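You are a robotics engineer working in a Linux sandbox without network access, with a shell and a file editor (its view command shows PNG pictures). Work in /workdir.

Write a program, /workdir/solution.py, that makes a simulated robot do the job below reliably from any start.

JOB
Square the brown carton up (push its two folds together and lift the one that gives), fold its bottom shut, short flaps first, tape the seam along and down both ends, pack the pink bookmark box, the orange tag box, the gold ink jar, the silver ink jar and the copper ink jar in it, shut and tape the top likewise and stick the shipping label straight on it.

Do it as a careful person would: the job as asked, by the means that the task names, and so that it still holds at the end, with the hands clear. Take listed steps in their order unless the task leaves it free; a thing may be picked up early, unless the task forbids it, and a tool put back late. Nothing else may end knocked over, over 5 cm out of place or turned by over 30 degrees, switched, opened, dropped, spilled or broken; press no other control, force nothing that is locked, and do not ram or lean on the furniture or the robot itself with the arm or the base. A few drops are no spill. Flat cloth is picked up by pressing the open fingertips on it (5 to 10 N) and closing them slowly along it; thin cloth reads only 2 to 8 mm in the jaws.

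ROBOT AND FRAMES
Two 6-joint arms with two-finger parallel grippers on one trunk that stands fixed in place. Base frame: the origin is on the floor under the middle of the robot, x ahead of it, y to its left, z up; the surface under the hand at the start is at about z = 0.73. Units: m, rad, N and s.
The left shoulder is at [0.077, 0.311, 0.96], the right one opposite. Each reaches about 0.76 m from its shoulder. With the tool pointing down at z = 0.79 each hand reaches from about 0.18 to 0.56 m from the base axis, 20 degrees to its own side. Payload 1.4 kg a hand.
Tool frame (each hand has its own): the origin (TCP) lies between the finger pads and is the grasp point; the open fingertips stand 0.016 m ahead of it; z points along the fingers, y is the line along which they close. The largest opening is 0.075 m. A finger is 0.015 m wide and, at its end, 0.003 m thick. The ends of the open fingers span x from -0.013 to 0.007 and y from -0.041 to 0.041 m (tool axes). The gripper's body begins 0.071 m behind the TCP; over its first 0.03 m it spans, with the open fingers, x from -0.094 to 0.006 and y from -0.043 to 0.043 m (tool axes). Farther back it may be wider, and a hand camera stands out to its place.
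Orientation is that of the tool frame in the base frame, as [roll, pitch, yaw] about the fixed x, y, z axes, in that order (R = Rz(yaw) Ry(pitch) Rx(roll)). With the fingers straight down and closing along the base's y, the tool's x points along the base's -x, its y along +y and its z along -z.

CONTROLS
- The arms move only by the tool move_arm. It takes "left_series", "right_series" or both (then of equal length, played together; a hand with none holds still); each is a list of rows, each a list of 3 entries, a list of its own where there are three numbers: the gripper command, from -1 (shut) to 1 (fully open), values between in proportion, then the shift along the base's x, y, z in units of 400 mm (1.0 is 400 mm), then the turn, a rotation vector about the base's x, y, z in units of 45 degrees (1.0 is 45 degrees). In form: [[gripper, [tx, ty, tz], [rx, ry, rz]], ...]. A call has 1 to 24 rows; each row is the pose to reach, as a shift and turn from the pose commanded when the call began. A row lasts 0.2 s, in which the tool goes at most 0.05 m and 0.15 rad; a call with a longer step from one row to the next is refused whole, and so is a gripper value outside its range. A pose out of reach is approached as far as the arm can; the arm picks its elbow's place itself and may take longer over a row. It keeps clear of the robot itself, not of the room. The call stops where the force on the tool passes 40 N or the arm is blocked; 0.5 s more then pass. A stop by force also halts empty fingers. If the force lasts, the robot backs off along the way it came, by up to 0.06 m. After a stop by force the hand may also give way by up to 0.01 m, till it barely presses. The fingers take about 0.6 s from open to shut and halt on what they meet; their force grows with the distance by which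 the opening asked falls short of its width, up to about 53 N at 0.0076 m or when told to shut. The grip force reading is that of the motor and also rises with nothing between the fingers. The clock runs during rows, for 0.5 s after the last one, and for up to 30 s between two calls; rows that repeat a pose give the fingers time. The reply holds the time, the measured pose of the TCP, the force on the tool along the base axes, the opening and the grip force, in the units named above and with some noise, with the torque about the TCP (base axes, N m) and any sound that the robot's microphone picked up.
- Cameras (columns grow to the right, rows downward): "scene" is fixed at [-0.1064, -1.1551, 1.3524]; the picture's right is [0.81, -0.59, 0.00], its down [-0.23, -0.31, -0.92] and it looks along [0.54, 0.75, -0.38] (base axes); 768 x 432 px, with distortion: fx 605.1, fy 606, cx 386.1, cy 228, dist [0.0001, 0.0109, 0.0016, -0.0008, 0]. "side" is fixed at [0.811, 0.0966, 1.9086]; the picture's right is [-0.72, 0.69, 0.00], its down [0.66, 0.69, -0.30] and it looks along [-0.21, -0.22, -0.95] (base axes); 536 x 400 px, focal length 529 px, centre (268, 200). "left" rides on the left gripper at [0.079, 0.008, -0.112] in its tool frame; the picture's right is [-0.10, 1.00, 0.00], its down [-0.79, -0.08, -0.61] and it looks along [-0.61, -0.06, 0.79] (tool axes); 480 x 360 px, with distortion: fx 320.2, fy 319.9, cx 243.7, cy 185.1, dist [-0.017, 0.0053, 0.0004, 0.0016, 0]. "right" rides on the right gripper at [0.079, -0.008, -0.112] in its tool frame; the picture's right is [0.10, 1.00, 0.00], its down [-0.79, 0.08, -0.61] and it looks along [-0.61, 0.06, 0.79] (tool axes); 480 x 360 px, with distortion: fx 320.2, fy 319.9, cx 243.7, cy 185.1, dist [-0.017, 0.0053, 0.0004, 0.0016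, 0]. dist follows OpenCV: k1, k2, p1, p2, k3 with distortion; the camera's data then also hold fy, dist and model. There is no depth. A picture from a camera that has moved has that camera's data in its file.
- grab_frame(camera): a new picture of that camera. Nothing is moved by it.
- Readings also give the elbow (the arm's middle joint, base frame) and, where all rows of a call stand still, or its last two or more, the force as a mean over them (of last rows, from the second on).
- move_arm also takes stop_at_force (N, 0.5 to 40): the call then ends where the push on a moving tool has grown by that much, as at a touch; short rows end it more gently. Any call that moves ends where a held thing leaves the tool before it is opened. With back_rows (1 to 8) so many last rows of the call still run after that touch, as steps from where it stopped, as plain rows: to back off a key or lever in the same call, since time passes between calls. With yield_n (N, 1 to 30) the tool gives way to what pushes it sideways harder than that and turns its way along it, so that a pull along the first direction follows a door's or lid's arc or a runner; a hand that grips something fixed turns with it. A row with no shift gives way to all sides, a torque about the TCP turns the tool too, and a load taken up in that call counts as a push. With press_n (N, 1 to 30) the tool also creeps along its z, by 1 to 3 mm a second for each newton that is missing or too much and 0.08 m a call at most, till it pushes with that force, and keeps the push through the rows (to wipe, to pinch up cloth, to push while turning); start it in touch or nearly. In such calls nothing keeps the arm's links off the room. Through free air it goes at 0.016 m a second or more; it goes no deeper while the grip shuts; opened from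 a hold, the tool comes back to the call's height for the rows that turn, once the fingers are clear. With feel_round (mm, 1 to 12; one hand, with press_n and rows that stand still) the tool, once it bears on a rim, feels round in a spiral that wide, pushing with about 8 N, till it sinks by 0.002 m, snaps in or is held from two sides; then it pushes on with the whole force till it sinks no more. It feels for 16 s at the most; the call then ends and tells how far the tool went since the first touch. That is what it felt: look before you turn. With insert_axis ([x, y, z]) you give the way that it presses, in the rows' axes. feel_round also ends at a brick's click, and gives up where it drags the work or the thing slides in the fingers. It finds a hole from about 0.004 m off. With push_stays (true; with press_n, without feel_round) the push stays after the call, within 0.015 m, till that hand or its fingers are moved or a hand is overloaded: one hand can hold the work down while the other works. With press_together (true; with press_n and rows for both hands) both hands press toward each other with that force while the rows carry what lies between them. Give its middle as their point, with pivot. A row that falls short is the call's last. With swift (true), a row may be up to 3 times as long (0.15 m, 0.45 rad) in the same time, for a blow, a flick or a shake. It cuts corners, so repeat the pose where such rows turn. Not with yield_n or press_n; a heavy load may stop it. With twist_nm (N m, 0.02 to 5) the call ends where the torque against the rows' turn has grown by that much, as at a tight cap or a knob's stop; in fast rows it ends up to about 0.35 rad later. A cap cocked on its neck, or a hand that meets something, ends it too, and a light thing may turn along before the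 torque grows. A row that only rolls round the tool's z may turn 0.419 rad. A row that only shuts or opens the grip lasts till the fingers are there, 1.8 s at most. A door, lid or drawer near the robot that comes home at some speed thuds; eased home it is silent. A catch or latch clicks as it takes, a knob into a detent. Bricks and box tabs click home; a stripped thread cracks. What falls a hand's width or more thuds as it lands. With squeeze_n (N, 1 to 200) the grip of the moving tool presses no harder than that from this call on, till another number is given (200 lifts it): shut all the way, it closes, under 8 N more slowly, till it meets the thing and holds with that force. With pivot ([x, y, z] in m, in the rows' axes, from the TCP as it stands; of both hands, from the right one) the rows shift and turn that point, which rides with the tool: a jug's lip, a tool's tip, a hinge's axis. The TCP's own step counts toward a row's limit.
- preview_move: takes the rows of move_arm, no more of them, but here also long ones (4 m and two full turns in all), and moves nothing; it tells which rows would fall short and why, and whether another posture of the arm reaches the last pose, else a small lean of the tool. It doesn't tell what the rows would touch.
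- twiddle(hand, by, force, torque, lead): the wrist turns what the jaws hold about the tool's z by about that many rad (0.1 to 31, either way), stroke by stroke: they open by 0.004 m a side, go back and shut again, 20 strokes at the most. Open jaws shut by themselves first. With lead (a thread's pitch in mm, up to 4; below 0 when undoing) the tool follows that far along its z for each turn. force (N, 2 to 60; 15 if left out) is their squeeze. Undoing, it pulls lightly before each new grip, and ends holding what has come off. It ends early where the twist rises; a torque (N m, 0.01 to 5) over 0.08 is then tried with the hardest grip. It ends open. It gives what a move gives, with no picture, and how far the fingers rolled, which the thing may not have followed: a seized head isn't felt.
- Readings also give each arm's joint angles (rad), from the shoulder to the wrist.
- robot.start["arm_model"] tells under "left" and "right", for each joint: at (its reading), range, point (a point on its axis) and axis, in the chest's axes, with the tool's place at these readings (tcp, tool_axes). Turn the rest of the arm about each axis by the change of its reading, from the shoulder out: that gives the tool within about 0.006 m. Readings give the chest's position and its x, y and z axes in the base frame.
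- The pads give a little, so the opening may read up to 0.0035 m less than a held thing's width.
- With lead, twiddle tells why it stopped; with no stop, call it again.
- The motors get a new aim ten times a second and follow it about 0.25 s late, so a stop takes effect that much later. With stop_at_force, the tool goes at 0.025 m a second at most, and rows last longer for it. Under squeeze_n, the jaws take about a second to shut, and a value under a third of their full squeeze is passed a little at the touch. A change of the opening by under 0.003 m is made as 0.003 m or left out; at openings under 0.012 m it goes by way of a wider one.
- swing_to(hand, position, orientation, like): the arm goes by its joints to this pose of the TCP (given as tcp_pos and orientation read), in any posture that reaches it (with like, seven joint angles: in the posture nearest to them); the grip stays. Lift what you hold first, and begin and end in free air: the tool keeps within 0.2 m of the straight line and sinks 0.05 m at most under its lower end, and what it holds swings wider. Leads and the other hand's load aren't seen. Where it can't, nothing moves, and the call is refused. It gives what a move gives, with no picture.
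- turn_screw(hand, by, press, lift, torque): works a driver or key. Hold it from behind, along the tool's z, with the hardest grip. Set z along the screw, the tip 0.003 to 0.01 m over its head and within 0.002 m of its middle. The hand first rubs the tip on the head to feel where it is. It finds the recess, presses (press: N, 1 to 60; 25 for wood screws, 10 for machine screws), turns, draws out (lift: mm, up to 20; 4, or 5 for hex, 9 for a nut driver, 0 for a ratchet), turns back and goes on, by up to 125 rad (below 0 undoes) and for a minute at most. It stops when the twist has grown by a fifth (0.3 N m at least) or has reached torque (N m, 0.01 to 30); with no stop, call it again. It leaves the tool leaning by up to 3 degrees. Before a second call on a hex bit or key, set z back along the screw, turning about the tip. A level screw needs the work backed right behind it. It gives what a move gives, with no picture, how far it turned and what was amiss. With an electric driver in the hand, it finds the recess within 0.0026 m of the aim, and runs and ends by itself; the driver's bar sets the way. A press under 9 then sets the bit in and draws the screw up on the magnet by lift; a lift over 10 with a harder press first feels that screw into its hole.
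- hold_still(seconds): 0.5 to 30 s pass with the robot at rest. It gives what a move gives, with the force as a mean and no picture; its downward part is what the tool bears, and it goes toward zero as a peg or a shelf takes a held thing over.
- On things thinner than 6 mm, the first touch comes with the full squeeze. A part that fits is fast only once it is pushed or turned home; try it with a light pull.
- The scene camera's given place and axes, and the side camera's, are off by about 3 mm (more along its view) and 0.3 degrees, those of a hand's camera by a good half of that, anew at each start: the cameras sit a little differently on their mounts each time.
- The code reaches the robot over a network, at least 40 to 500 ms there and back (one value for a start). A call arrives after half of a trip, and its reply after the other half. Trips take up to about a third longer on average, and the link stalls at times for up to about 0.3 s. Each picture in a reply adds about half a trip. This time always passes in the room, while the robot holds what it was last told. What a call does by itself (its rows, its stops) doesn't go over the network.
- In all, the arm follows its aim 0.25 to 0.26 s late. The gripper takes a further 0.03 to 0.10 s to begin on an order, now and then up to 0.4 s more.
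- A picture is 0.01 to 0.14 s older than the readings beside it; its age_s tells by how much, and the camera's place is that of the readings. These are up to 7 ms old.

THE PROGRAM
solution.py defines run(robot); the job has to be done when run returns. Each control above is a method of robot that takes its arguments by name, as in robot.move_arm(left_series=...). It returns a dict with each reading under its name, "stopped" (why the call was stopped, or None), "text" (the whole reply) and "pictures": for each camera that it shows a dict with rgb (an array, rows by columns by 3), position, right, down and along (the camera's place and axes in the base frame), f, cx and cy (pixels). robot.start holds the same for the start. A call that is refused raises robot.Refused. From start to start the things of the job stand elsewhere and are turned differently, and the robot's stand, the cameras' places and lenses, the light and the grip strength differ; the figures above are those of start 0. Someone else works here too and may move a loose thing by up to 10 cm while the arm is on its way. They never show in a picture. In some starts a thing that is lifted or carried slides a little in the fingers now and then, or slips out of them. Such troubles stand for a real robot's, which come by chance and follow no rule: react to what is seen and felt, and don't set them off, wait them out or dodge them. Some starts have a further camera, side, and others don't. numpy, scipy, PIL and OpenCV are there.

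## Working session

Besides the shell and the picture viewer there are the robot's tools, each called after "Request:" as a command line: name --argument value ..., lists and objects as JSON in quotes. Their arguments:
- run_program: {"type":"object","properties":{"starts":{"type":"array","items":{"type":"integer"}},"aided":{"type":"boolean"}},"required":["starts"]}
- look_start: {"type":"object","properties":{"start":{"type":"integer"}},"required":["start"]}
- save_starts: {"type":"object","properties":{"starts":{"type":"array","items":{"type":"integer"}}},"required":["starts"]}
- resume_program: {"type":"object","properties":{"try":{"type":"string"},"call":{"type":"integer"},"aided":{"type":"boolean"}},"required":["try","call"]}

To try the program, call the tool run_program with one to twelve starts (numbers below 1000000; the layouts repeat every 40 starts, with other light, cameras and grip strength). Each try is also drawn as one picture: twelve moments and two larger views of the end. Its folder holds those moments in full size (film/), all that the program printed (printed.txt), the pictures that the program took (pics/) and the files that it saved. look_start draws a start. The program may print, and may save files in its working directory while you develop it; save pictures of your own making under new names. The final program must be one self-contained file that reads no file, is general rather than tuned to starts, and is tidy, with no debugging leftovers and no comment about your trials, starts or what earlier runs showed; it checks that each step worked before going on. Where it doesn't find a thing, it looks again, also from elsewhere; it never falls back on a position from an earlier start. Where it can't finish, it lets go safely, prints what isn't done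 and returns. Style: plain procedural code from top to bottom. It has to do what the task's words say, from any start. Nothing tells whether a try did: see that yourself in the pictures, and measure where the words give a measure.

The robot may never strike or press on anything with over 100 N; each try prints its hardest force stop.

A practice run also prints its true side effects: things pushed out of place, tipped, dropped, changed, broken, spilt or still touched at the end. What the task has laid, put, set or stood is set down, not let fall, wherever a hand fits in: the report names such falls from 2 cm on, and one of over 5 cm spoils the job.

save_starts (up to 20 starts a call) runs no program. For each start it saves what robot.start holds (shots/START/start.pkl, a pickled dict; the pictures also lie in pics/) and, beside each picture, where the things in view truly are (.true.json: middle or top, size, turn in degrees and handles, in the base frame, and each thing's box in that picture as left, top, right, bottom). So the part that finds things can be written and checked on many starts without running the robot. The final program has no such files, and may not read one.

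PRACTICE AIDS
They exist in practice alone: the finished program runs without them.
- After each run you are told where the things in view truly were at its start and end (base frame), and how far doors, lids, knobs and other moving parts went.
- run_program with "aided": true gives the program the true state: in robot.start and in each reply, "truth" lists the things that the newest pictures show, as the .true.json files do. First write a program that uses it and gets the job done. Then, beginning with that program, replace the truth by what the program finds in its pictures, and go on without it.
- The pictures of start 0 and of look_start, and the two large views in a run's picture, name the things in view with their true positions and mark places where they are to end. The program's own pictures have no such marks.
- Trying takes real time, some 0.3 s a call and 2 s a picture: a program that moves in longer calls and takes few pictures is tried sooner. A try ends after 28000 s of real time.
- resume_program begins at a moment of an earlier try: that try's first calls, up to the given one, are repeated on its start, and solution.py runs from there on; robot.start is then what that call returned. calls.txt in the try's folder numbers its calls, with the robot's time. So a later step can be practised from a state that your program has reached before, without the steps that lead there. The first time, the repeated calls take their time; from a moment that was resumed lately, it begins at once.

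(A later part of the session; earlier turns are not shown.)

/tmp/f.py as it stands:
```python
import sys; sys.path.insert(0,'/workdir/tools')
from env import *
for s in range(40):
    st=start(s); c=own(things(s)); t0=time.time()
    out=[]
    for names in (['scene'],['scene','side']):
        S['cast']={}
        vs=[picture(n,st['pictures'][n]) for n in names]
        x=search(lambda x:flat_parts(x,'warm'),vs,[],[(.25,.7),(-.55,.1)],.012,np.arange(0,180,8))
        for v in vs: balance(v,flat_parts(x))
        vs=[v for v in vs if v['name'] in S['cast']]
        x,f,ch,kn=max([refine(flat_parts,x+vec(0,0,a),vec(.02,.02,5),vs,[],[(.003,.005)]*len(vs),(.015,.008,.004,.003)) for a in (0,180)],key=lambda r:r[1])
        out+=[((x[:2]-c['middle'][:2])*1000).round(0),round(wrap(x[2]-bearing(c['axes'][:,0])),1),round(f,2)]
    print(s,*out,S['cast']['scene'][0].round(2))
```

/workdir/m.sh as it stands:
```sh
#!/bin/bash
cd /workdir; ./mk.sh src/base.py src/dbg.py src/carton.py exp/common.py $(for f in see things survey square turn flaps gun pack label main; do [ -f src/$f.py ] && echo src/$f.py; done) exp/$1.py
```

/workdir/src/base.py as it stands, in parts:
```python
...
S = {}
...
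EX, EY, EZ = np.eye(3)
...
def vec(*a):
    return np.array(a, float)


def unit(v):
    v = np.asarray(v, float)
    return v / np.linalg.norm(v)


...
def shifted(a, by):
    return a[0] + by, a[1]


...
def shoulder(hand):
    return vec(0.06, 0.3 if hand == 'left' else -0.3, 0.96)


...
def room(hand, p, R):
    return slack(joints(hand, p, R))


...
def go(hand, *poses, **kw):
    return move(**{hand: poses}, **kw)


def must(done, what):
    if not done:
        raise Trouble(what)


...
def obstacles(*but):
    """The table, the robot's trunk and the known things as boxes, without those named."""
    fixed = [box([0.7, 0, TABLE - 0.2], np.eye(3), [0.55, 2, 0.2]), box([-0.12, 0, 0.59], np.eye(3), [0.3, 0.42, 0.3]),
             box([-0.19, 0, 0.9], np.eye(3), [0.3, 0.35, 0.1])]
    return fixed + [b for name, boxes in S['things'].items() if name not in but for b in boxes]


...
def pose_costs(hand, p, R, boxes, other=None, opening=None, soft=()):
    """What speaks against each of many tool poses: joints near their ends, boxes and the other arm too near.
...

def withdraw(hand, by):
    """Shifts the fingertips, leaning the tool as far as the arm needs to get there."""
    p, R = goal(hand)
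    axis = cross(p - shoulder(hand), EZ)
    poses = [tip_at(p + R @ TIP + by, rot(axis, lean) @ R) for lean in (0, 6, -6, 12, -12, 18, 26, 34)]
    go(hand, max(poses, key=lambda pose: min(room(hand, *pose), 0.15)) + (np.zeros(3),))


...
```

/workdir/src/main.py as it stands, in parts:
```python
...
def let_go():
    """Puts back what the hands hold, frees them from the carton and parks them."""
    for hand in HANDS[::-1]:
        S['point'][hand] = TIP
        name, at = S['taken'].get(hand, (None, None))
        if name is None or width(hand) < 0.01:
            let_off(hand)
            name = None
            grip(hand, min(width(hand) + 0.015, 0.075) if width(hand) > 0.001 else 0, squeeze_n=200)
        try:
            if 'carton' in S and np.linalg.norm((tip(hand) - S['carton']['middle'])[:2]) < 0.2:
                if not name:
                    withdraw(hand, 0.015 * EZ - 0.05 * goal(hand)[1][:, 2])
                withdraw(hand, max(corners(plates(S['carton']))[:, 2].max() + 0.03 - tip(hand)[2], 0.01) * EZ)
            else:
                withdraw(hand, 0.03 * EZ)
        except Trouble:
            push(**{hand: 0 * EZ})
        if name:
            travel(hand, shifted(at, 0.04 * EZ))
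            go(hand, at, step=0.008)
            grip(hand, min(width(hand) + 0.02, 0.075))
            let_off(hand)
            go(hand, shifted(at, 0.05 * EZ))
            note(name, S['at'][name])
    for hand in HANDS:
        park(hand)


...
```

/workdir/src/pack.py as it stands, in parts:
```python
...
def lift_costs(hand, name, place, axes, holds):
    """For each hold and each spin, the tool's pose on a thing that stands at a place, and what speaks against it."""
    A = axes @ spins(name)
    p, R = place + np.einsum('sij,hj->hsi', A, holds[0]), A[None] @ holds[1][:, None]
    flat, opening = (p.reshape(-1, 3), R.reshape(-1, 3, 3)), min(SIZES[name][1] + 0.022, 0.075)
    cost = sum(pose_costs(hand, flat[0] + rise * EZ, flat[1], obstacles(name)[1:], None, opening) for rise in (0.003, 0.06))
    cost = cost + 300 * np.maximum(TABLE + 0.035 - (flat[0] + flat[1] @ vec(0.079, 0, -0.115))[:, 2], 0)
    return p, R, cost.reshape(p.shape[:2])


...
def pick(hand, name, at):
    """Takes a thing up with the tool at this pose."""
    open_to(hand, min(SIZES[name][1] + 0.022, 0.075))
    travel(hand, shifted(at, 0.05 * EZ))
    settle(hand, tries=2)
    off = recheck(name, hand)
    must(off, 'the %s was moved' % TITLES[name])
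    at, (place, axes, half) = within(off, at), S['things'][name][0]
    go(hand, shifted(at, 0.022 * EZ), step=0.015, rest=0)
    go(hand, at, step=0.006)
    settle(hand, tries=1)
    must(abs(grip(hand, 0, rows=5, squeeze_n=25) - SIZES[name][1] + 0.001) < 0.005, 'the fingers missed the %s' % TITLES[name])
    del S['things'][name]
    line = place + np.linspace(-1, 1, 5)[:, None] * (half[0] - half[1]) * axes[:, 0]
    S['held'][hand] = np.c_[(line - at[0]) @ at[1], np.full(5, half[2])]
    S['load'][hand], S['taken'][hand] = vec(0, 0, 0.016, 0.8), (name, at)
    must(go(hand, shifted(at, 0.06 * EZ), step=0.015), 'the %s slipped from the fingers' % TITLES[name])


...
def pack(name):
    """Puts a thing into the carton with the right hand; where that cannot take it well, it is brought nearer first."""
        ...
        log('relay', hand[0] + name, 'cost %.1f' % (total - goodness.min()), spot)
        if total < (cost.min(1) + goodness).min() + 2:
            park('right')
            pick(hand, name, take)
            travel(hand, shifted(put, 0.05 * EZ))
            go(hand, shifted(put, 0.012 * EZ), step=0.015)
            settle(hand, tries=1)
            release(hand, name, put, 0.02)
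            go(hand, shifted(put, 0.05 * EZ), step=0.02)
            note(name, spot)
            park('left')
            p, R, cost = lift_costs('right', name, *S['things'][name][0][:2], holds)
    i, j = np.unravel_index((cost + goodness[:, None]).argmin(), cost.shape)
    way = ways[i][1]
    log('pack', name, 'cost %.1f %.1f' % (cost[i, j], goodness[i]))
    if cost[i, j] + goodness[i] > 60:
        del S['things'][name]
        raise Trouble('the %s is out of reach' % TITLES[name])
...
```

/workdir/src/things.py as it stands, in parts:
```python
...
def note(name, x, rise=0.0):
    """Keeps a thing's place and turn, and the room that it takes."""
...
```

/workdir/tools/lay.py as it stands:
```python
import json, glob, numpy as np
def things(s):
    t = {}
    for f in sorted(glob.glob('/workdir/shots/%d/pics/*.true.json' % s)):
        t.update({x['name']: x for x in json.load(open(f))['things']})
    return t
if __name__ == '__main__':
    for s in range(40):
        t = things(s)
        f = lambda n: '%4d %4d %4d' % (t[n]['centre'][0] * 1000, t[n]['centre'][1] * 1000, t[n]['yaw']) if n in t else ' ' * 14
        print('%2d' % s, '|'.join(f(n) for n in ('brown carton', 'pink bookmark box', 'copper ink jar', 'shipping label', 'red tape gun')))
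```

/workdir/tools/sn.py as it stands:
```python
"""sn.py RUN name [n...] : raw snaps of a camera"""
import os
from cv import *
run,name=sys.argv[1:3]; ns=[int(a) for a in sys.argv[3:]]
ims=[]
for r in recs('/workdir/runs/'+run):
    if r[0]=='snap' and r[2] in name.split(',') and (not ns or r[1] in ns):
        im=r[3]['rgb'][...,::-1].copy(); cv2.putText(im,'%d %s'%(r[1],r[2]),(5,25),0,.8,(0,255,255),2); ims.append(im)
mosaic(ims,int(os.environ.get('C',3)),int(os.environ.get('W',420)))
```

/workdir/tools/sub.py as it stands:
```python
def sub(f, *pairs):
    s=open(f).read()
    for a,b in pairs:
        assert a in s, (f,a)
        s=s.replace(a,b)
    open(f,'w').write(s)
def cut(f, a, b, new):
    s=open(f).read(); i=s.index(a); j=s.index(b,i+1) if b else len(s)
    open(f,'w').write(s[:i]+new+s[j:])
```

```bash
cd /workdir; ./m.sh full; (OMP_NUM_THREADS=1 LIM=6 python3 tools/dry.py 12 3 26 > /tmp/dry.txt 2>&1 &); grep -v "^  #" runs/103_start267/log.txt | sed -n '/STEP packing the pink/,/MARK packing the pink/p' | cut -c1-150 | sed 's/\[[-0-9. ]\{24,\}\]//g' | head -90
```

```text
STEP packing the pink bookmark box 507 1117.6
aim left 0.0 [ 0.29 -0.77 -0.57] 0.44
travel left -0.003 [0.068 0.004]
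  see #511 0 ['sc', 'le'] found 0.81 [ 446. -201.  783.] yaw 136 open 88  ERR [-2. -9.  0.] rot [ 0. -0.  0.] open 0 
travel left 0.002 [0.004 0.068]
relay rpink cost 3.7 [  0.55  -0.08 -30.  ]
travel right 0.001 [0.025 0.067]
travel right 0.0 [0.067 0.028]
  fit pink [ 0.3767  0.1091 90.8539] found 0.86 doubt 2.6 [('right', 605)] ERR -3 3 -0
travel right 0.001 [0.031 0.035]
travel left 0.038 [0.068 0.068]
pack pink cost 2.7 3.5
travel right 0.003 [0.013 0.013]
  fit pink  found 0.83 doubt 2.2 [('right', 651)] ERR 9 -4 0
TROUBLE 538 a pose is out of the right arm's reach
travel right 0.008 [0.047 0.039]
travel left 0.038 [0.068 0.068]
travel right 0.001 [0.017 0.067]
STEP packing the pink bookmark box 547 1204.2
aim left 0.0 [ 0.23 -0.77 -0.59] 0.44
travel left 0.035 [0.068 0.065]
  see #550 0 ['sc', 'le'] found 0.81 [ 445. -202.  783.] yaw 136 open 88  ERR [-2. -9.  0.] rot [ 0. -0.  0.] open 0 
travel left 0.036 [0.065 0.068]
relay rpink cost 3.9 [  0.55  -0.08 -30.  ]
travel right 0.037 [0.067 0.067]
travel right 0.003 [0.067 0.016]
  fit pink  found 0.82 doubt 2.3 [('right', 556)] ERR 4 -7 0
travel right 0.003 [0.034 0.031]
travel left 0.038 [0.068 0.068]
pack pink cost 2.7 3.5
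travel right 0.003 [0.012 0.014]
  fit pink  found 0.84 doubt 2.2 [('right', 649)] ERR 8 -5 -0
TROUBLE 575 a pose is out of the right arm's reach
travel right 0.009 [0.044 0.039]
travel left 0.038 [0.068 0.068]
travel right 0.005 [0.018 0.067]
STEP packing the pink bookmark box 584 1278.8
aim left 0.0 [ 0.23 -0.77 -0.59] 0.44
travel left 0.035 [0.068 0.065]
  see #587 0 ['sc', 'le'] found 0.79 [ 445. -202.  783.] yaw 136 open 88  ERR [-2. -9.  0.] rot [ 0. -0.  0.] open 0 
travel left 0.036 [0.065 0.068]
relay rpink cost 3.8 [  0.55  -0.08 -30.  ]
travel right 0.037 [0.067 0.067]
travel right 0.003 [0.067 0.017]
  fit pink  found 0.84 doubt 2.4 [('right', 606)] ERR 6 -7 0
travel right 0.004 [0.031 0.035]
travel left 0.038 [0.068 0.068]
pack pink cost 2.7 3.5
travel right 0.003 [0.013 0.014]
  fit pink  found 0.83 doubt 2.2 [('right', 663)] ERR 9 -5 0
TROUBLE 612 a pose is out of the right arm's reach
travel right 0.01 [0.043 0.04 ]
travel left 0.038 [0.068 0.068]
travel right 0.015 [0.044 0.067]
STEP packing the pink bookmark box 623 1355.5
  fit pink  found 0.66 doubt 4.3 [('side', 411)] ERR -3 -5 1
  fit pink  found 0.32 doubt 8.2 [('side', 406)] ERR 22 -19 1
  fit pink [ 0.5584 -0.148  62.2375] found 0.33 doubt 5.3 [('side', 386)] ERR 16 -80 -88
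aim left 0.5 [ 0.15 -0.24 -0.96] 0.34
travel left 0.005 [0.068 0.035]
  fit pink  found 0.89 doubt 2.4 [('left', 847)] ERR 0 -8 0
  fit pink  found 0.46 doubt 4.4 [('left', 788), ('side', 406)] ERR 15 -15 1
  fit pink  found 0.50 doubt 5.1 [('left', 881)] ERR -29 10 0
aim left 0.0 [ 0.23 -0.77 -0.59] 0.44
travel left 0.007 [0.035 0.065]
  see #631 0 ['sc', 'le'] found 0.81 [ 446. -201.  783.] yaw 136 open 88  ERR [-2. -8.  0.] rot [ 0. -0.  0.] open 0 
travel left 0.036 [0.065 0.068]
relay rpink cost 4.2 [  0.55  -0.08 -15.  ]
travel right 0.037 [0.067 0.067]
travel right 0.003 [0.067 0.015]
  fit pink  found 0.83 doubt 2.4 [('right', 558)] ERR 5 -7 1
travel right 0.003 [0.04  0.014]
travel left 0.038 [0.068 0.068]
pack pink cost 2.3 3.5
travel right 0.003 [0.014 0.012]
  fit pink  found 0.84 doubt 2.3 [('right', 644)] ERR 7 -4 0
travel right 0.002 [0.014 0.039]
packed pink (array([ 13.,  38., -34.]), 0.749, 0, 1.3471827853916238)
MARK packing the pink bookmark box 667
```

```bash
cd /workdir; sed -n '/^  #53[2-9] /p;/^  #54[0-2] /p;/^  #61[0-9] /p' runs/103_start267/log.txt | cut -c1-190; for r in 258 257 267; do echo == $r; grep -v "travel\|aim " runs/103_start$r/log.txt | grep -B14 "TROUBLE.*\(tape\|long flaps\)" | cut -c1-140| sed 's/\[[-0-9. ]\{24,\}\]//g'; done; cat /tmp/dry.txt
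```

```text
  #532 r [561. -89. 775.] e [ -2.  -1. -13.] F [ 6.  3. -0.] w75.0/0 
  #533 r [567. -85. 791.] e [4. 2. 3.] F [ 3.  1. -2.] w75.0/0 
  #535 r [564. -83. 768.] e [0. 1. 8.] F [-3. -2.  1.] w75.0/0 
  #536 r [571. -80. 752.] e [ 7.  3. 14.] F [ 1. -0.  1.] w75.0/0 
  #537 r [561. -84. 733.] e [-3. -1. -5.] F [-6. -2.  0.] w75.0/0 
  #538 r [562. -83. 732.] e [-2.  0. -6.] F [-3. -2.  1.] w55.0/22 
  #539 r [568. -83. 939.] e [ 4.  0. -7.] F [-0. -0. -3.] w55.2/22 
  #540 r [558. -84. 773.] e [-5. -1. -5.] F [-5. -2. -1.] w55.2/21 
  #541 r [563. -82. 739.] e [-0.  1.  1.] F [1. 0. 1.] w55.2/22 
  #542 r [563. -82. 738.] e [-0.  1.  0.] F [-4. -2.  1.] w75.0/0 
  #610 r [568. -76. 740.] e [3. 4. 2.] F [ 2. -0.  1.] w75.0/0 
  #611 r [563. -82. 733.] e [-2. -2. -5.] F [5. 3. 2.] w75.0/0 
  #612 r [564. -81. 740.] e [-1. -1.  2.] F [5. 2. 4.] w54.9/26 
  #613 r [567. -79. 935.] e [ 2.  1. -4.] F [ 1. -0. -3.] w54.9/26 
  #614 r [568. -80. 779.] e [ 3. -0.  1.] F [-6. -3. -1.] w54.9/27 
  #615 r [563. -82. 740.] e [-2. -2.  2.] F [4. 2. 6.] w54.9/26 
  #616 r [565. -81. 739.] e [ 0. -1.  1.] F [-1. -1.  0.] w74.9/0 
  #617 r [565. -81. 738.] e [ 0. -1. -0.] F [-2. -1.  1.] w74.9/0 
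  #618 r [563. -81. 736.] e [ 11.  -8. -65.] F [-6. -2.  0.] w74.9/0 stopped in row 2 (right hand): the force on the tool passed its limit 
  #619 r [563. -83. 931.] e [-1. -2. -9.] F [-1. -0. -1.] w74.9/0 
== 258
  #317 l [385. 361. 978.] e [ -0.   4. -12.] F [0. 1. 2.] w0.0/0 
  #318 r [ 648. -406. 1022.] e [237. 229. 239.] F [-3.  1. -5.] w21.7/54 
  #319 r [ 406. -636.  786.] e [-5. -2.  3.] F [-2.  3. -3.] w21.7/54 
  #320 r [ 409. -641.  759.] e [-2. -6.  4.] F [ 1. -0. -3.] w21.7/55 
  #321 r [ 411. -638.  747.] e [ 0. -4.  4.] F [-1.  0.  0.] w21.7/54 
  #322 r [ 411. -638.  747.] e [-0. -3.  4.] F [ 0. -0.  1.] w49.8/0 
  #323 r [ 410. -635.  796.] e [-1. -0. -2.] F [-1.  2. -1.] w49.8/0 
  #324 l [ 368.   -1. 1019.] e [  2.   3. -10.] F [-2.  2. -2.] w0.0/0 
  see #326 0 ['sc', 'le'] found 0.79 [ 457. -231.  857.] yaw -57 open 90  ERR [ 2. -5.  1.] rot [ 0.  0. -1
  #327 l [387. 360. 981.] e [ 2.  3. -9.] F [ 2. -0.  1.] w0.0/0 
  #329 r [ 460. -443.  953.] e [-42. -84.  -9.] F [ 4. -2.  2.] w0.0/39 
  #330 r [ 500. -362.  956.] e [-2. -3. -6.] F [ 4. -2.  1.] w0.0/40 
  #332 r [ 358. -441.  990.] e [-1. -1. -0.] F [ 3. -1.  2.] w0.0/39 
  tape wall right [False, False]
TROUBLE 332 the tape does not run down both ends
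== 257
  #294 l [ 373. -190.  991.] e [ 1. -1.  2.] F [-2.  5. -1.] w74.9/0 
  #295 l [ 372. -191.  992.] e [-0. -1.  2.] F [ 1. -3.  1.] w74.9/0 
  #296 l [ 366. -188.  954.] e [-4. -2. -4.] F [ 1. -4.  2.] w74.9/0 
   press 0.048 [-1. -4. -4.]
  #297 l [ 372. -188.  941.] e [ -9. -10.   1.] F [ 1. -4.  4.] w74.9/0 
   press 0.03 [  3. -11.   1.]
  #298 l [ 376. -184.  934.] e [-13. -15.   6.] F [ 0. -4.  8.] w68.1/1 
   press 0.018 [  3. -10.   6.]
  #299 l [ 376. -184.  931.] e [-15. -18.  13.] F [-2. -4.  8.] w58.5/1 
   press 0.008 [ 2. -8. 13.]
  #300 l [ 374. -185.  929.] e [-17. -21.  19.] F [-4. -1. 13.] w49.4/2 
   press 0 [ 2. -6. 19.]
  #301 l [ 374. -185.  928.] e [-18. -21.  18.] F [-7.  4. 12.] w49.1/2 
   press 0 [ 2. -6. 18.]
TROUBLE 301 the long flaps do not go down
== 267
     near 0.05 [ 7. -4.  4.] F [-4.  1. -2.]
  #331 r [343. -82. 858.] e [2. 2. 2.] F [ 0. -4. -4.] w21.8/54 
  #332 r [309. -50. 871.] e [1. 2. 0.] F [ 1. -4. -5.] w21.8/54 
  #333 r [309. -51. 960.] e [ 0.  1. -0.] F [ 2. -1. -6.] w21.8/54 
     ! heard: snap
  #334 l [ 448. -109.  941.] e [ 3.  2. -2.] F [-3.  2. -1.] w0.0/0 
heard snapripripripripripripripsnap
  #335 l [382. 357. 989.] e [-3. -1. -1.] F [ 3. -1.  2.] w0.0/0 
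  #336 r [ 659. -386. 1034.] e [248. 249. 251.] F [-1.  0. -3.] w21.8/54 
  #337 r [ 408. -636.  785.] e [-4. -2.  2.] F [-2.  1. -3.] w21.8/54 
  #338 r [ 410. -638.  759.] e [-1. -4.  4.] F [-0. -1. -2.] w21.8/54 
  #339 r [ 407. -637.  744.] e [-4. -2.  1.] F [-2.  1.  2.] w21.8/54 
  #340 r [ 407. -634.  741.] e [-4.  0. -2.] F [-2.  4.  2.] w49.8/0 
  #341 r [ 411. -637.  798.] e [-0. -3. -0.] F [-0.  0. -1.] w49.8/0 
TROUBLE 341 the tape tore
```

```bash
cd /workdir; python3 - <<'E'
exec(open('tools/sub.py').read())
sub('src/base.py', ("    go(hand, max(poses, key=lambda pose: min(room(hand, *pose), 0.15)) + (np.zeros(3),))", "    return go(hand, max(poses, key=lambda pose: min(room(hand, *pose), 0.15)) + (np.zeros(3),), step=step)"),
  ("def withdraw(hand, by):", "def withdraw(hand, by, step=0.03):"))
sub('src/pack.py', ("must(go(hand, shifted(at, 0.06 * EZ), step=0.015), 'the %s slipped", "must(withdraw(hand, 0.06 * EZ, 0.015), 'the %s slipped"),
  ("            go(hand, shifted(put, 0.05 * EZ), step=0.02)\n", "            withdraw(hand, 0.052 * EZ, 0.02)\n"),
  ("    cost = sum(pose_costs(hand, flat[0] + rise * EZ, flat[1], obstacles(name)[1:], None, opening) for rise in (0.003, 0.06))",
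   "    off = 0.06 * EZ + 0.008 * unit((place - shoulder(hand)) * vec(1, 1, 0))\n    cost = sum(pose_costs(hand, flat[0] + by, flat[1], obstacles(name)[1:], None, opening) for by in (0.003 * EZ, off))"))
sub('src/main.py', ("            go(hand, shifted(at, 0.05 * EZ))\n            note(name, S['at'][name])", "            note(name, S['at'][name])\n            withdraw(hand, 0.05 * EZ)"))
E
sleep 45; cat /tmp/dry.txt; ./m.sh full; cd tools; C=3 W=480 python3 sn.py 103_start258 right 331
```

```text
12 566c 1210s 26s clri:8 paor:7  
 3 536c 1127s 25s clri:8 paor:8  
```

View /workdir/v/a.png

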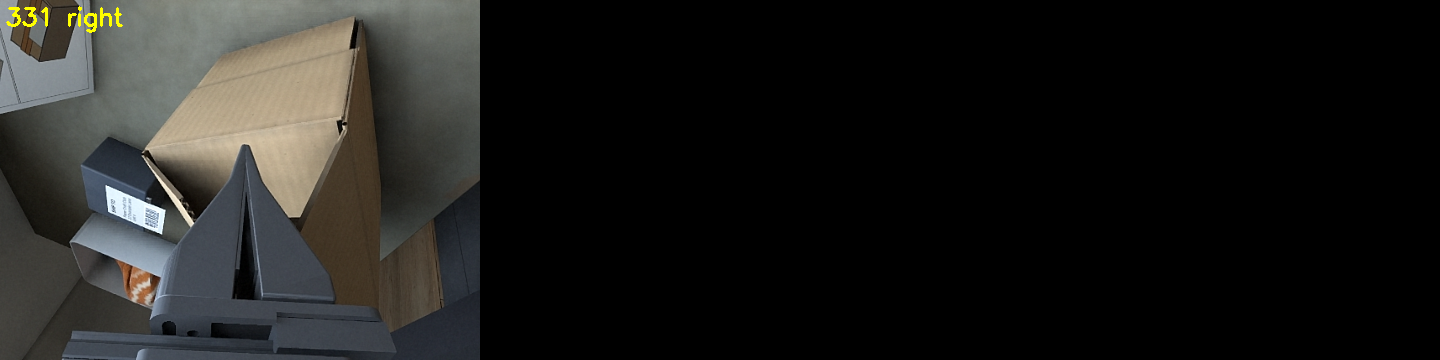

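```bash
cd /workdir; grep -v "travel\|aim " runs/103_start258/log.txt | sed -n '/MARK shut/,/^heard/p' | sed -n '1,42p' | cut -c1-110; grep -h "^heard" runs/103*/log.txt runs/098*/log.txt | sed 's/rip/r/g' | sort | uniq -c | sort -rn | head -30
```

```text
MARK shut 262
  #263 r [ 414. -629.  809.] e [ 4. 10. 11.] F [-4.  5. -0.] w50.0/0 
  #264 r [ 407. -641.  799.] e [-3. -2.  1.] F [-4.  7. -0.] w50.0/0 
  #265 r [ 411. -640.  797.] e [ 1. -1. -1.] F [ 2. -4.  0.] w50.0/0 
  fit gun [ 0.451  -0.5651 45.2268] found 0.90 doubt 1.7 [('right', 1181)] ERR 3 -6 0
  #267 r [ 414. -640.  759.] e [ 2. -1.  1.] F [-1.  0.  2.] w50.0/0 
  #268 r [ 414. -640.  745.] e [ 2. -1.  2.] F [-0.  1.  2.] w50.0/0 
  #269 r [ 412. -639.  745.] e [-0.  0.  2.] F [-3.  4.  0.] w50.0/0 
  #270 r [ 412. -639.  745.] e [-0.  1.  2.] F [-3.  2.  2.] w21.7/54 
  #271 r [ 411. -635.  774.] e [-1.  4. -9.] F [-0.  0. -6.] w21.7/53 
  #272 r [ 476. -333.  968.] e [-69.  33.  53.] F [ 4. -2. -2.] w21.7/54 
  #273 r [ 540. -363.  916.] e [-5.  3.  1.] F [-2.  0. -3.] w21.7/54 
  #274 r [ 533. -352.  851.] e [-4.  2.  2.] F [ 0.  0. -2.] w21.7/54 
  #275 r [ 534. -352.  849.] e [-3.  1.  0.] F [-4.  2. -6.] w21.7/54 
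  #276 r [ 525. -335.  845.] e [-1.  1. -6.] F [ 4. -3. -4.] w21.7/54 
  #277 r [ 523. -330.  852.] e [ 2. -2. -7.] F [ 6. -7. -3.] w21.7/53 
     off 4 [ 3.  0. -7.]
  #278 r [ 522. -331.  866.] e [ 0. -3. -9.] F [ 2. -5. -6.] w21.7/54 
     off 19 [ 3. -1. -9.]
  #279 r [ 521. -331.  876.] e [ -0.  -3. -10.] F [ 2. -5. -8.] w21.7/54 
     off 31 [  2.  -2. -10.]
  #280 r [ 521. -331.  884.] e [ 0. -3. -8.] F [ 2. -5. -6.] w21.7/55 
     edge -18 past -26 sunk -3 False
  #281 r [ 521. -331.  886.] e [ -0.  -4. -11.] F [ 3. -4. -7.] w21.7/54 
     edge -13 past -24 sunk -3 False
  #282 r [ 521. -332.  889.] e [ -0.  -4. -12.] F [ 2. -5. -8.] w21.7/54 
     edge -9 past -21 sunk -3 False
  #283 r [ 521. -332.  897.] e [-0. -4. -9.] F [ 1. -4. -7.] w21.7/54 
     edge -4 past -13 sunk -3 False
  #284 r [ 521. -333.  901.] e [ 0. -5. -9.] F [-1. -2. -7.] w21.7/54 
     edge 0 past -9 sunk -5 True
  #285 r [ 521. -333.  904.] e [ -0.  -6. -11.] F [-2. -2. -7.] w21.7/55 
     edge 5 past -7 sunk -5 True
  #286 r [ 521. -331.  911.] e [-1. -3. -8.] F [-2. -1. -6.] w21.7/54 
     edge 9 past 1 sunk -2 True
  #287 r [ 518. -329.  915.] e [-3. -1. -8.] F [-3. -0. -7.] w21.7/54 
     edge 14 past 5 sunk 0 True
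  #288 r [ 500. -310.  920.] e [-21.  18.  -8.] F [-4.  2. -6.] w21.7/54 
     edge 18 past 10 sunk 26 True
  #289 r [ 506. -303.  918.] e [-7.  8. -1.] F [ 4. -1.  3.] w21.7/54 
     off 7 [-10.  -2.  -1.]
  #290 r [ 507. -302.  918.] e [-2.  1. -1.] F [ 2. -1.  6.] w21.7/54 
      6 heard rrrrrrrrrrrrsnap
      5 heard rrrrrrrrrrrsnap, rsnap
      4 heard rrrrrrrrrrrsnap
      2 heard rrrrrrrrrrrrsnap, rsnap
      2 heard rrrrrrrrrrrrrsnap
      1 heard snaprrrrrrrsnap
      1 heard rsnap, rrrrrrrrr
      1 heard rrrrrrrrrrsnap
      1 heard rrrrrrrrrrrrrsnap, rsnap
      1 heard rrrrrrrrrrrrrrrsnap
      1 heard 
```

Request:
run_program --starts '[269,270,271,272,273,274,275,276,277,278,279,283]' --aided true

```text
start 269: the program ran to its end; ended at 893 s after 482 calls; force stops 0; side effects: none; picture: runs/109_start269/film.png
truly, at the start (base frame, m): brown carton middle [0.362, -0.265, 0.732], turned -93.0 degrees; pink bookmark box middle [0.337, -0.015, 0.746], turned -87.0 degrees; brown carton inside top [0.317, -0.263, 0.808], turned -93.0 degrees; orange tag box middle [0.422, -0.01, 0.75], turned -87.0 degrees; gold ink jar middle [0.496, 0.058, 0.754], turned -87.0 degrees; silver ink jar middle [0.499, -0.005, 0.754], turned -87.0 degrees; copper ink jar middle [0.503, -0.069, 0.754], turned -87.0 degrees; shipping label middle [0.652, -0.069, 0.805], turned -77.0 degrees; brown carton left bottom flap middle [0.279, -0.226, 0.738], turned to 0.0 degrees (shut 90.0, open 0.0); brown carton left wall middle [0.364, -0.23, 0.738], turned to 2.0 degrees (shut 90.0, open 0.0); brown carton front bottom flap middle [0.273, -0.261, 0.732], turned to 0.0 degrees (shut 90.0, open 0.0); brown carton left top flap middle [0.448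, -0.234, 0.738], turned to 0.0 degrees (shut 90.0, open 0.0); brown carton front top flap middle [0.451, -0.269, 0.732], turned to 0.0 degrees (shut 90.0, open 0.0); brown carton back wall middle [0.355, -0.414, 0.741], turned to 178.0 degrees (shut 90.0, open 0.0); brown carton back bottom flap middle [0.266, -0.41, 0.741], turned to 0.0 degrees (shut 90.0, open 0.0); brown carton back top flap middle [0.444, -0.419, 0.741], turned to 0.0 degrees (shut 90.0, open 0.0)
truly, at the end (base frame, m): brown carton middle [0.483, -0.223, 0.856], turned 121.0 degrees; pink bookmark box middle [0.337, -0.015, 0.746], turned -87.0 degrees; brown carton inside top [0.417, -0.263, 0.901], turned 121.0 degrees; orange tag box middle [0.422, -0.01, 0.75], turned -87.0 degrees; gold ink jar middle [0.496, 0.058, 0.754], turned -87.0 degrees; silver ink jar middle [0.499, -0.005, 0.754], turned -87.0 degrees; copper ink jar middle [0.503, -0.069, 0.754], turned -87.0 degrees; shipping label middle [0.652, -0.069, 0.805], turned -77.0 degrees; brown carton back bottom flap middle [0.374, -0.282, 0.931], turned to 52.0 degrees (shut 90.0, open 0.0); brown carton left bottom flap middle [0.455, -0.322, 0.904], turned to 88.8 degrees (shut 90.0, open 0.0); brown carton back wall middle [0.348, -0.297, 0.856], turned to 92.6 degrees (shut 90.0, open 0.0); brown carton left wall middle [0.474, -0.356, 0.856], turned to 87.4 degrees (shut 90.0, open 0.0); brown carton front bottom flap middle [0.457, -0.239, 0.93], turned to 52.9 degrees (shut 90.0, open 0.0); brown carton right bottom flap middle [0.376, -0.198, 0.902], turned to 91.7 degrees (shut 90.0, open 0.0); brown carton left top flap middle [0.473, -0.355, 0.772], turned to 0.8 degrees (shut 90.0, open 0.0); brown carton back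 top flap middle [0.349, -0.297, 0.768], turned to 1.0 degrees (shut 90.0, open 0.0)
truly, parts that move: brown carton left bottom flap turns from 90 (shut) to 0 (open) degrees: 0 at the start, -1.5 to 100.7 on the way, 88.8 at the end; brown carton left wall turns from 90 (shut) to 0 (open) degrees: 2 at the start, 2 to 135 on the way, 87.4 at the end; brown carton front bottom flap turns from 90 (shut) to 0 (open) degrees: 0 at the start, -1 to 90.3 on the way, 52.9 at the end; brown carton left top flap turns from 90 (shut) to 0 (open) degrees: 0 at the start, 0 to 1 on the way, 0.8 at the end; brown carton front top flap turns from 90 (shut) to 0 (open) degrees: 0 at the start, -0.4 to 1.1 on the way, -0.4 at the end; brown carton back wall turns from 90 (shut) to 0 (open) degrees: 178 at the start, 45 to 178 on the way, 92.6 at the end; brown carton back bottom flap turns from 90 (shut) to 0 (open) degrees: 0 at the start, -1.6 to 88.6 on the way, 52 at the end; brown carton back top flap turns from 90 (shut) to 0 (open) degrees: 0 at the start, -0.9 to 1.3 on the way, 1 at the end
While shutting and taping the bottom: a pose is out of the right arm's reach.
While shutting and taping the bottom: a pose is out of the right arm's reach.
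While shutting and taping the bottom: a pose is out of the right arm's reach.
While shutting and taping the bottom: a pose is out of the left arm's reach.
While shutting and taping the bottom: a pose is out of the right arm's reach.
While shutting and taping the bottom: a pose is out of the right arm's reach.
Not done: shutting and taping the bottom; turning the carton over; packing the pink bookmark box; packing the orange tag box; packing the gold ink jar; packing the silver ink jar; packing the copper ink jar; shutting and taping the top; taking the label; laying the label on; rubbing the label on; putting the tape gun back.

start 270: the program ran to its end; ended at 972 s after 455 calls; force stops 0; side effects: none; picture: runs/109_start270/film.png
truly, at the start (base frame, m): brown carton middle [0.51, -0.094, 0.732], turned -72.0 degrees; pink bookmark box middle [0.393, 0.149, 0.746], turned -90.0 degrees; brown carton inside top [0.468, -0.108, 0.808], turned -72.0 degrees; orange tag box middle [0.478, 0.149, 0.75], turned -90.0 degrees; gold ink jar middle [0.556, 0.214, 0.754], turned -90.0 degrees; silver ink jar middle [0.556, 0.15, 0.754], turned -90.0 degrees; copper ink jar middle [0.557, 0.086, 0.754], turned -90.0 degrees; shipping label middle [0.663, 0.102, 0.805], turned -105.0 degrees; brown carton left bottom flap middle [0.419, -0.087, 0.738], turned to 0.0 degrees (shut 90.0, open 0.0); brown carton front bottom flap middle [0.426, -0.122, 0.732], turned to 0.0 degrees (shut 90.0, open 0.0); order tray middle [0.473, 0.149, 0.735], turned -90.0 degrees; brown carton left wall middle [0.499, -0.061, 0.738], turned to 2.0 degrees (shut 90.0, open 0.0); brown carton back bottom flap middle [0.473, -0.264, 0.741], turned to 0.0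 degrees (shut 90.0, open 0.0); brown carton right bottom flap middle [0.487, -0.296, 0.734], turned to -0.0 degrees (shut 90.0, open 0.0); brown carton back wall middle [0.557, -0.237, 0.741], turned to 178.0 degrees (shut 90.0, open 0.0); brown carton left top flap middle [0.58, -0.034, 0.738], turned to 0.0 degrees (shut 90.0, open 0.0)
truly, at the end (base frame, m): brown carton middle [0.512, -0.144, 0.856], turned 135.0 degrees; pink bookmark box middle [0.393, 0.149, 0.746], turned -90.0 degrees; orange tag box middle [0.478, 0.149, 0.75], turned -90.0 degrees; gold ink jar middle [0.556, 0.214, 0.754], turned -90.0 degrees; copper ink jar middle [0.557, 0.086, 0.754], turned -90.0 degrees; shipping label middle [0.663, 0.102, 0.805], turned -105.0 degrees; brown carton back bottom flap middle [0.42, -0.239, 0.939], turned to 33.0 degrees (shut 90.0, open 0.0); brown carton back wall middle [0.405, -0.254, 0.856], turned to 89.1 degrees (shut 90.0, open 0.0); brown carton left bottom flap middle [0.51, -0.251, 0.906], turned to 86.5 degrees (shut 90.0, open 0.0); brown carton left wall middle [0.538, -0.278, 0.856], turned to 90.9 degrees (shut 90.0, open 0.0); red tape gun middle [0.426, -0.594, 0.759], turned 45.0 degrees; brown carton back top flap middle [0.406, -0.253, 0.768], turned to 0.7 degrees (shut 90.0, open 0.0); brown carton right bottom flap middle [0.407, -0.146, 0.901], turned to 93.2 degrees (shut 90.0, open 0.0); brown carton front bottom flap middle [0.491, -0.165, 0.93], turned to 52.9 degrees (shut 90.0, open 0.0); brown carton left top flap middle [0.538, -0.278, 0.772], turned to 0.1 degrees (shut 90.0, open 0.0); brown carton right wall middle [0.38, -0.119, 0.856], turned to 90.9 degrees (shut 90.0, open 0.0)
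truly, parts that move: brown carton left bottom flap turns from 90 (shut) to 0 (open) degrees: 0 at the start, -1.3 to 96.9 on the way, 86.5 at the end; brown carton front bottom flap turns from 90 (shut) to 0 (open) degrees: 0 at the start, 0 to 90.4 on the way, 52.9 at the end; brown carton left wall turns from 90 (shut) to 0 (open) degrees: 2 at the start, 2 to 135 on the way, 90.9 at the end; brown carton back bottom flap turns from 90 (shut) to 0 (open) degrees: 0 at the start, -2.8 to 65.6 on the way, 33 at the end; brown carton right bottom flap turns from 90 (shut) to 0 (open) degrees: -0 at the start, -4 to 172 on the way, 93.2 at the end; brown carton back wall turns from 90 (shut) to 0 (open) degrees: 178 at the start, 45 to 178 on the way, 89.1 at the end; brown carton left top flap turns from 90 (shut) to 0 (open) degrees: 0 at the start, 0 to 0.1 on the way, 0.1 at the end; brown carton front top flap turns from 90 (shut) to 0 (open) degrees: 0 at the start, 0 to 2.7 on the way, 1.1 at the end
While shutting and taping the bottom: the left hand cannot press there.
While shutting and taping the bottom: the fingers missed the flap.
While shutting and taping the bottom: the fingers missed the flap.
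While shutting and taping the bottom: the fingers missed the flap.
While shutting and taping the bottom: the fingers missed the flap.
While shutting and taping the bottom: the fingers missed the flap.
Not done: shutting and taping the bottom; turning the carton over; packing the pink bookmark box; packing the orange tag box; packing the gold ink jar; packing the silver ink jar; packing the copper ink jar; shutting and taping the top; taking the label; laying the label on; rubbing the label on; putting the tape gun back.

start 271: the program ran to its end; ended at 1917 s after 981 calls; force stops 0; side effects: none; picture: runs/109_start271/film.png
truly, at the start (base frame, m): pink bookmark box middle [0.485, 0.105, 0.746], turned -90.0 degrees; brown carton inside top [0.474, -0.181, 0.808], turned -83.0 degrees; orange tag box middle [0.57, 0.105, 0.75], turned -90.0 degrees; gold ink jar middle [0.648, 0.169, 0.754], turned -90.0 degrees; silver ink jar middle [0.648, 0.105, 0.754], turned -90.0 degrees; copper ink jar middle [0.648, 0.041, 0.754], turned -90.0 degrees; shipping label middle [0.753, 0.05, 0.805], turned -109.0 degrees; brown carton left bottom flap middle [0.429, -0.151, 0.738], turned to 0.0 degrees (shut 90.0, open 0.0); brown carton front bottom flap middle [0.43, -0.186, 0.732], turned to 0.0 degrees (shut 90.0, open 0.0); brown carton left wall middle [0.514, -0.14, 0.738], turned to 2.0 degrees (shut 90.0, open 0.0); brown carton back bottom flap middle [0.449, -0.335, 0.741], turned to 0.0 degrees (shut 90.0, open 0.0); brown carton right bottom flap middle [0.457, -0.369, 0.734], turned to -0.0 degrees (shut 90.0, open 0.0); brown carton back wall middle [0.537, -0.324, 0.741], turned to 178.0 degrees (shut 90.0, open 0.0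); brown carton left top flap middle [0.598, -0.13, 0.738], turned to 0.0 degrees (shut 90.0, open 0.0); brown carton front top flap middle [0.606, -0.164, 0.732], turned to 0.0 degrees (shut 90.0, open 0.0); brown carton right wall middle [0.541, -0.359, 0.734], turned to 2.0 degrees (shut 90.0, open 0.0)
truly, at the end (base frame, m): brown carton middle [0.511, -0.143, 0.782], turned -39.0 degrees; pink bookmark box middle [0.5, -0.182, 0.749], turned 142.0 degrees; brown carton inside top [0.462, -0.203, 0.738], turned -39.0 degrees; orange tag box middle [0.482, -0.255, 0.753], turned 141.0 degrees; gold ink jar middle [0.543, -0.23, 0.781], turned -148.0 degrees; silver ink jar middle [0.508, -0.208, 0.781], turned 136.0 degrees; copper ink jar middle [0.498, -0.266, 0.789], turned -135.0 degrees; shipping label middle [0.483, -0.185, 0.836], turned -129.0 degrees; brown carton back top flap middle [0.44, -0.234, 0.833], turned to 90.0 degrees (shut 90.0, open 0.0); brown carton back wall middle [0.416, -0.264, 0.782], turned to 90.7 degrees (shut 90.0, open 0.0); brown carton right top flap middle [0.52, -0.25, 0.829], turned to 89.9 degrees (shut 90.0, open 0.0); brown carton left top flap middle [0.406, -0.157, 0.828], turned to 92.0 degrees (shut 90.0, open 0.0); brown carton right wall middle [0.55, -0.273, 0.782], turned to 89.3 degrees (shut 90.0, open 0.0); brown carton front top flap middle [0.487, -0.173, 0.833], turned to 90.2 degrees (shut 90.0, open 0.0); brown carton back bottom flap middle [0.44, -0.234, 0.732], turned to 90.0 degrees (shut 90.0, open 0.0); brown carton right bottom flap middle [0.52, -0.25, 0.735], turned to 89.7 degrees (shut 90.0, open 0.0)
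truly, parts that move: brown carton left bottom flap turns from 90 (shut) to 0 (open) degrees: 0 at the start, -1.4 to 102.1 on the way, 89.7 at the end; brown carton front bottom flap turns from 90 (shut) to 0 (open) degrees: 0 at the start, 0 to 90.3 on the way, 90.1 at the end; brown carton left wall turns from 90 (shut) to 0 (open) degrees: 2 at the start, 2 to 135 on the way, 89.3 at the end; brown carton back bottom flap turns from 90 (shut) to 0 (open) degrees: 0 at the start, -13.3 to 90.3 on the way, 90 at the end; brown carton right bottom flap turns from 90 (shut) to 0 (open) degrees: -0 at the start, -4 to 172 on the way, 89.7 at the end; brown carton back wall turns from 90 (shut) to 0 (open) degrees: 178 at the start, 45 to 178 on the way, 90.7 at the end; brown carton left top flap turns from 90 (shut) to 0 (open) degrees: 0 at the start, -1.4 to 172 on the way, 92 at the end; brown carton front top flap turns from 90 (shut) to 0 (open) degrees: 0 at the start, -2.2 to 90.3 on the way, 90.2 at the end
While shutting and taping the bottom: a pose is out of the right arm's reach.
While packing the orange tag box: the orange tag box was moved.
The carton is packed, taped and labelled.

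start 272: the program ran to its end; ended at 2044 s after 893 calls; force stops 0; side effects: none; picture: runs/109_start272/film.png
truly, at the start (base frame, m): brown carton middle [0.399, -0.207, 0.732], turned -106.0 degrees; pink bookmark box middle [0.292, 0.047, 0.746], turned -85.0 degrees; brown carton inside top [0.356, -0.195, 0.808], turned -106.0 degrees; orange tag box middle [0.377, 0.055, 0.75], turned -85.0 degrees; gold ink jar middle [0.448, 0.126, 0.754], turned -85.0 degrees; silver ink jar middle [0.454, 0.062, 0.754], turned -85.0 degrees; copper ink jar middle [0.46, -0.002, 0.754], turned -85.0 degrees; shipping label middle [0.602, -0.018, 0.805], turned -92.0 degrees; brown carton left bottom flap middle [0.328, -0.15, 0.738], turned to 0.0 degrees (shut 90.0, open 0.0); brown carton front bottom flap middle [0.314, -0.182, 0.732], turned to 0.0 degrees (shut 90.0, open 0.0); brown carton left wall middle [0.409, -0.174, 0.738], turned to 2.0 degrees (shut 90.0, open 0.0); brown carton left top flap middle [0.49, -0.198, 0.738], turned to 0.0 degrees (shut 90.0, open 0.0); brown carton front top flap middle [0.484, -0.233, 0.732], turned to 0.0 degrees (shut 90.0, open 0.0); brown carton back bottom flap middle [0.272, -0.326, 0.741], turned to 0.0 degrees (shut 90.0, open 0.0); brown carton back wall middle [0.357, -0.351, 0.741], turned to 178.0 degrees (shut 90.0, open 0.0); brown carton right bottom flap middle [0.265, -0.361, 0.734], turned to -0.0 degrees (shut 90.0, open 0.0)
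truly, at the end (base frame, m): brown carton middle [0.493, -0.154, 0.782], turned -43.0 degrees; pink bookmark box middle [0.484, -0.193, 0.749], turned 140.0 degrees; brown carton inside top [0.441, -0.21, 0.738], turned -43.0 degrees; orange tag box middle [0.458, -0.263, 0.753], turned -42.0 degrees; silver ink jar middle [0.485, -0.215, 0.781], turned 30.0 degrees; shipping label middle [0.456, -0.188, 0.835], turned -133.0 degrees; brown carton back top flap middle [0.414, -0.238, 0.833], turned to 89.7 degrees (shut 90.0, open 0.0); brown carton back wall middle [0.388, -0.266, 0.782], turned to 90.2 degrees (shut 90.0, open 0.0); brown carton right top flap middle [0.494, -0.261, 0.829], turned to 89.9 degrees (shut 90.0, open 0.0); brown carton right wall middle [0.522, -0.287, 0.782], turned to 89.8 degrees (shut 90.0, open 0.0); brown carton front top flap middle [0.467, -0.182, 0.833], turned to 90.2 degrees (shut 90.0, open 0.0); red tape gun middle [0.388, -0.646, 0.759], turned 15.0 degrees; orange t-shirt middle [0.601, 0.303, 0.766], its own corners (two of the hem, then the upper outer ends) [[0.605, 0.224, 0.735], [0.597, 0.296, 0.735], [0.699, 0.352, 0.735], [0.524, 0.248, 0.735]], the middle of its top edge [0.624, 0.387, 0.739], 21% lying open; brown carton back bottom flap middle [0.414, -0.238, 0.732], turned to 90.0 degrees (shut 90.0, open 0.0); shirt basket middle [0.61, 0.3, 0.772], turned 0.0 degrees; brown carton right bottom flap middle [0.494, -0.261, 0.735], turned to 89.7 degrees (shut 90.0, open 0.0)
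truly, parts that move: brown carton left bottom flap turns from 90 (shut) to 0 (open) degrees: 0 at the start, 0 to 95.2 on the way, 89.7 at the end; brown carton front bottom flap turns from 90 (shut) to 0 (open) degrees: 0 at the start, 0 to 90.3 on the way, 90 at the end; brown carton left wall turns from 90 (shut) to 0 (open) degrees: 2 at the start, 2 to 135 on the way, 89.8 at the end; brown carton left top flap turns from 90 (shut) to 0 (open) degrees: 0 at the start, -3.9 to 172 on the way, 93.3 at the end; brown carton front top flap turns from 90 (shut) to 0 (open) degrees: 0 at the start, 0 to 90.3 on the way, 90.2 at the end; brown carton back bottom flap turns from 90 (shut) to 0 (open) degrees: 0 at the start, -3.7 to 90.2 on the way, 90 at the end; brown carton back wall turns from 90 (shut) to 0 (open) degrees: 178 at the start, 45 to 178 on the way, 90.2 at the end; brown carton right bottom flap turns from 90 (shut) to 0 (open) degrees: -0 at the start, -5 to 172 on the way, 89.7 at the end
While standing it on its top: the carton does not come to stand where it should.
The carton is packed, taped and labelled.

start 273: the program ran to its end; ended at 1190 s after 653 calls; force stops 0; side effects: none; picture: runs/109_start273/film.png
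truly, at the start (base frame, m): brown carton middle [0.377, -0.044, 0.732], turned -100.0 degrees; pink bookmark box middle [0.33, 0.194, 0.746], turned -90.0 degrees; brown carton inside top [0.333, -0.037, 0.808], turned -100.0 degrees; orange tag box middle [0.415, 0.194, 0.75], turned -90.0 degrees; gold ink jar middle [0.493, 0.258, 0.754], turned -90.0 degrees; silver ink jar middle [0.493, 0.194, 0.754], turned -90.0 degrees; copper ink jar middle [0.493, 0.13, 0.754], turned -90.0 degrees; shipping label middle [0.655, 0.155, 0.805], turned -115.0 degrees; brown carton front bottom flap middle [0.29, -0.029, 0.732], turned to 0.0 degrees (shut 90.0, open 0.0); brown carton left bottom flap middle [0.3, 0.005, 0.738], turned to 0.0 degrees (shut 90.0, open 0.0); brown carton left wall middle [0.383, -0.01, 0.738], turned to 2.0 degrees (shut 90.0, open 0.0); brown carton back bottom flap middle [0.263, -0.176, 0.741], turned to 0.0 degrees (shut 90.0, open 0.0); brown carton back wall middle [0.351, -0.192, 0.741], turned to 178.0 degrees (shut 90.0, open 0.0); order tray middle [0.41, 0.194, 0.735], turned -90.0 degrees; brown carton right bottom flap middle [0.261, -0.212, 0.734], turned to -0.0 degrees (shut 90.0, open 0.0); brown carton right wall middle [0.345, -0.227, 0.734], turned to 2.0 degrees (shut 90.0, open 0.0)
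truly, at the end (base frame, m): brown carton middle [0.487, -0.163, 0.856], turned 141.0 degrees; pink bookmark box middle [0.33, 0.194, 0.746], turned -90.0 degrees; brown carton inside top [0.439, -0.223, 0.901], turned 141.0 degrees; orange tag box middle [0.415, 0.194, 0.75], turned -90.0 degrees; gold ink jar middle [0.493, 0.258, 0.754], turned -90.0 degrees; silver ink jar middle [0.493, 0.194, 0.754], turned -90.0 degrees; copper ink jar middle [0.493, 0.13, 0.754], turned -90.0 degrees; shipping label middle [0.655, 0.155, 0.805], turned -115.0 degrees; brown carton back bottom flap middle [0.411, -0.25, 0.907], turned to 90.3 degrees (shut 90.0, open 0.0); brown carton back wall middle [0.387, -0.28, 0.856], turned to 91.6 degrees (shut 90.0, open 0.0); brown carton left bottom flap middle [0.495, -0.267, 0.903], turned to 90.0 degrees (shut 90.0, open 0.0); brown carton left wall middle [0.524, -0.292, 0.856], turned to 88.4 degrees (shut 90.0, open 0.0); brown carton right bottom flap middle [0.379, -0.176, 0.9], turned to 94.6 degrees (shut 90.0, open 0.0); brown carton front bottom flap middle [0.463, -0.193, 0.907], turned to 89.8 degrees (shut 90.0, open 0.0); brown carton back top flap middle [0.388, -0.279, 0.768], turned to 1.4 degrees (shut 90.0, open 0.0); order tray middle [0.41, 0.194, 0.735], turned -90.0 degrees
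truly, parts that move: brown carton front bottom flap turns from 90 (shut) to 0 (open) degrees: 0 at the start, 0 to 90.3 on the way, 89.8 at the end; brown carton left bottom flap turns from 90 (shut) to 0 (open) degrees: 0 at the start, -2 to 98 on the way, 90 at the end; brown carton left wall turns from 90 (shut) to 0 (open) degrees: 2 at the start, 2 to 135 on the way, 88.4 at the end; brown carton back bottom flap turns from 90 (shut) to 0 (open) degrees: 0 at the start, -19 to 90.3 on the way, 90.3 at the end; brown carton back wall turns from 90 (shut) to 0 (open) degrees: 178 at the start, 45 to 178 on the way, 91.6 at the end; brown carton right bottom flap turns from 90 (shut) to 0 (open) degrees: -0 at the start, -5 to 172 on the way, 94.6 at the end; brown carton right wall turns from 90 (shut) to 0 (open) degrees: 2 at the start, 2 to 135 on the way, 88.4 at the end; brown carton left top flap turns from 90 (shut) to 0 (open) degrees: 0 at the start, 0 to 0 on the way, 0 at the end
While shutting and taping the bottom: the tape gun was stopped.
While shutting and taping the bottom: the tape gun did not come round the carton's edge.
While shutting and taping the bottom: the tape gun did not come round the carton's edge.
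While shutting and taping the bottom: the tape gun did not come round the carton's edge.
While shutting and taping the bottom: a pose is out of the right arm's reach.
While shutting and taping the bottom: the right arm was stopped on its way.
Not done: shutting and taping the bottom; turning the carton over; packing the pink bookmark box; packing the orange tag box; packing the gold ink jar; packing the silver ink jar; packing the copper ink jar; shutting and taping the top; taking the label; laying the label on; rubbing the label on; putting the tape gun back.

start 274: the program ran to its end; ended at 1609 s after 877 calls; force stops 0; side effects: none; picture: runs/109_start274/film.png
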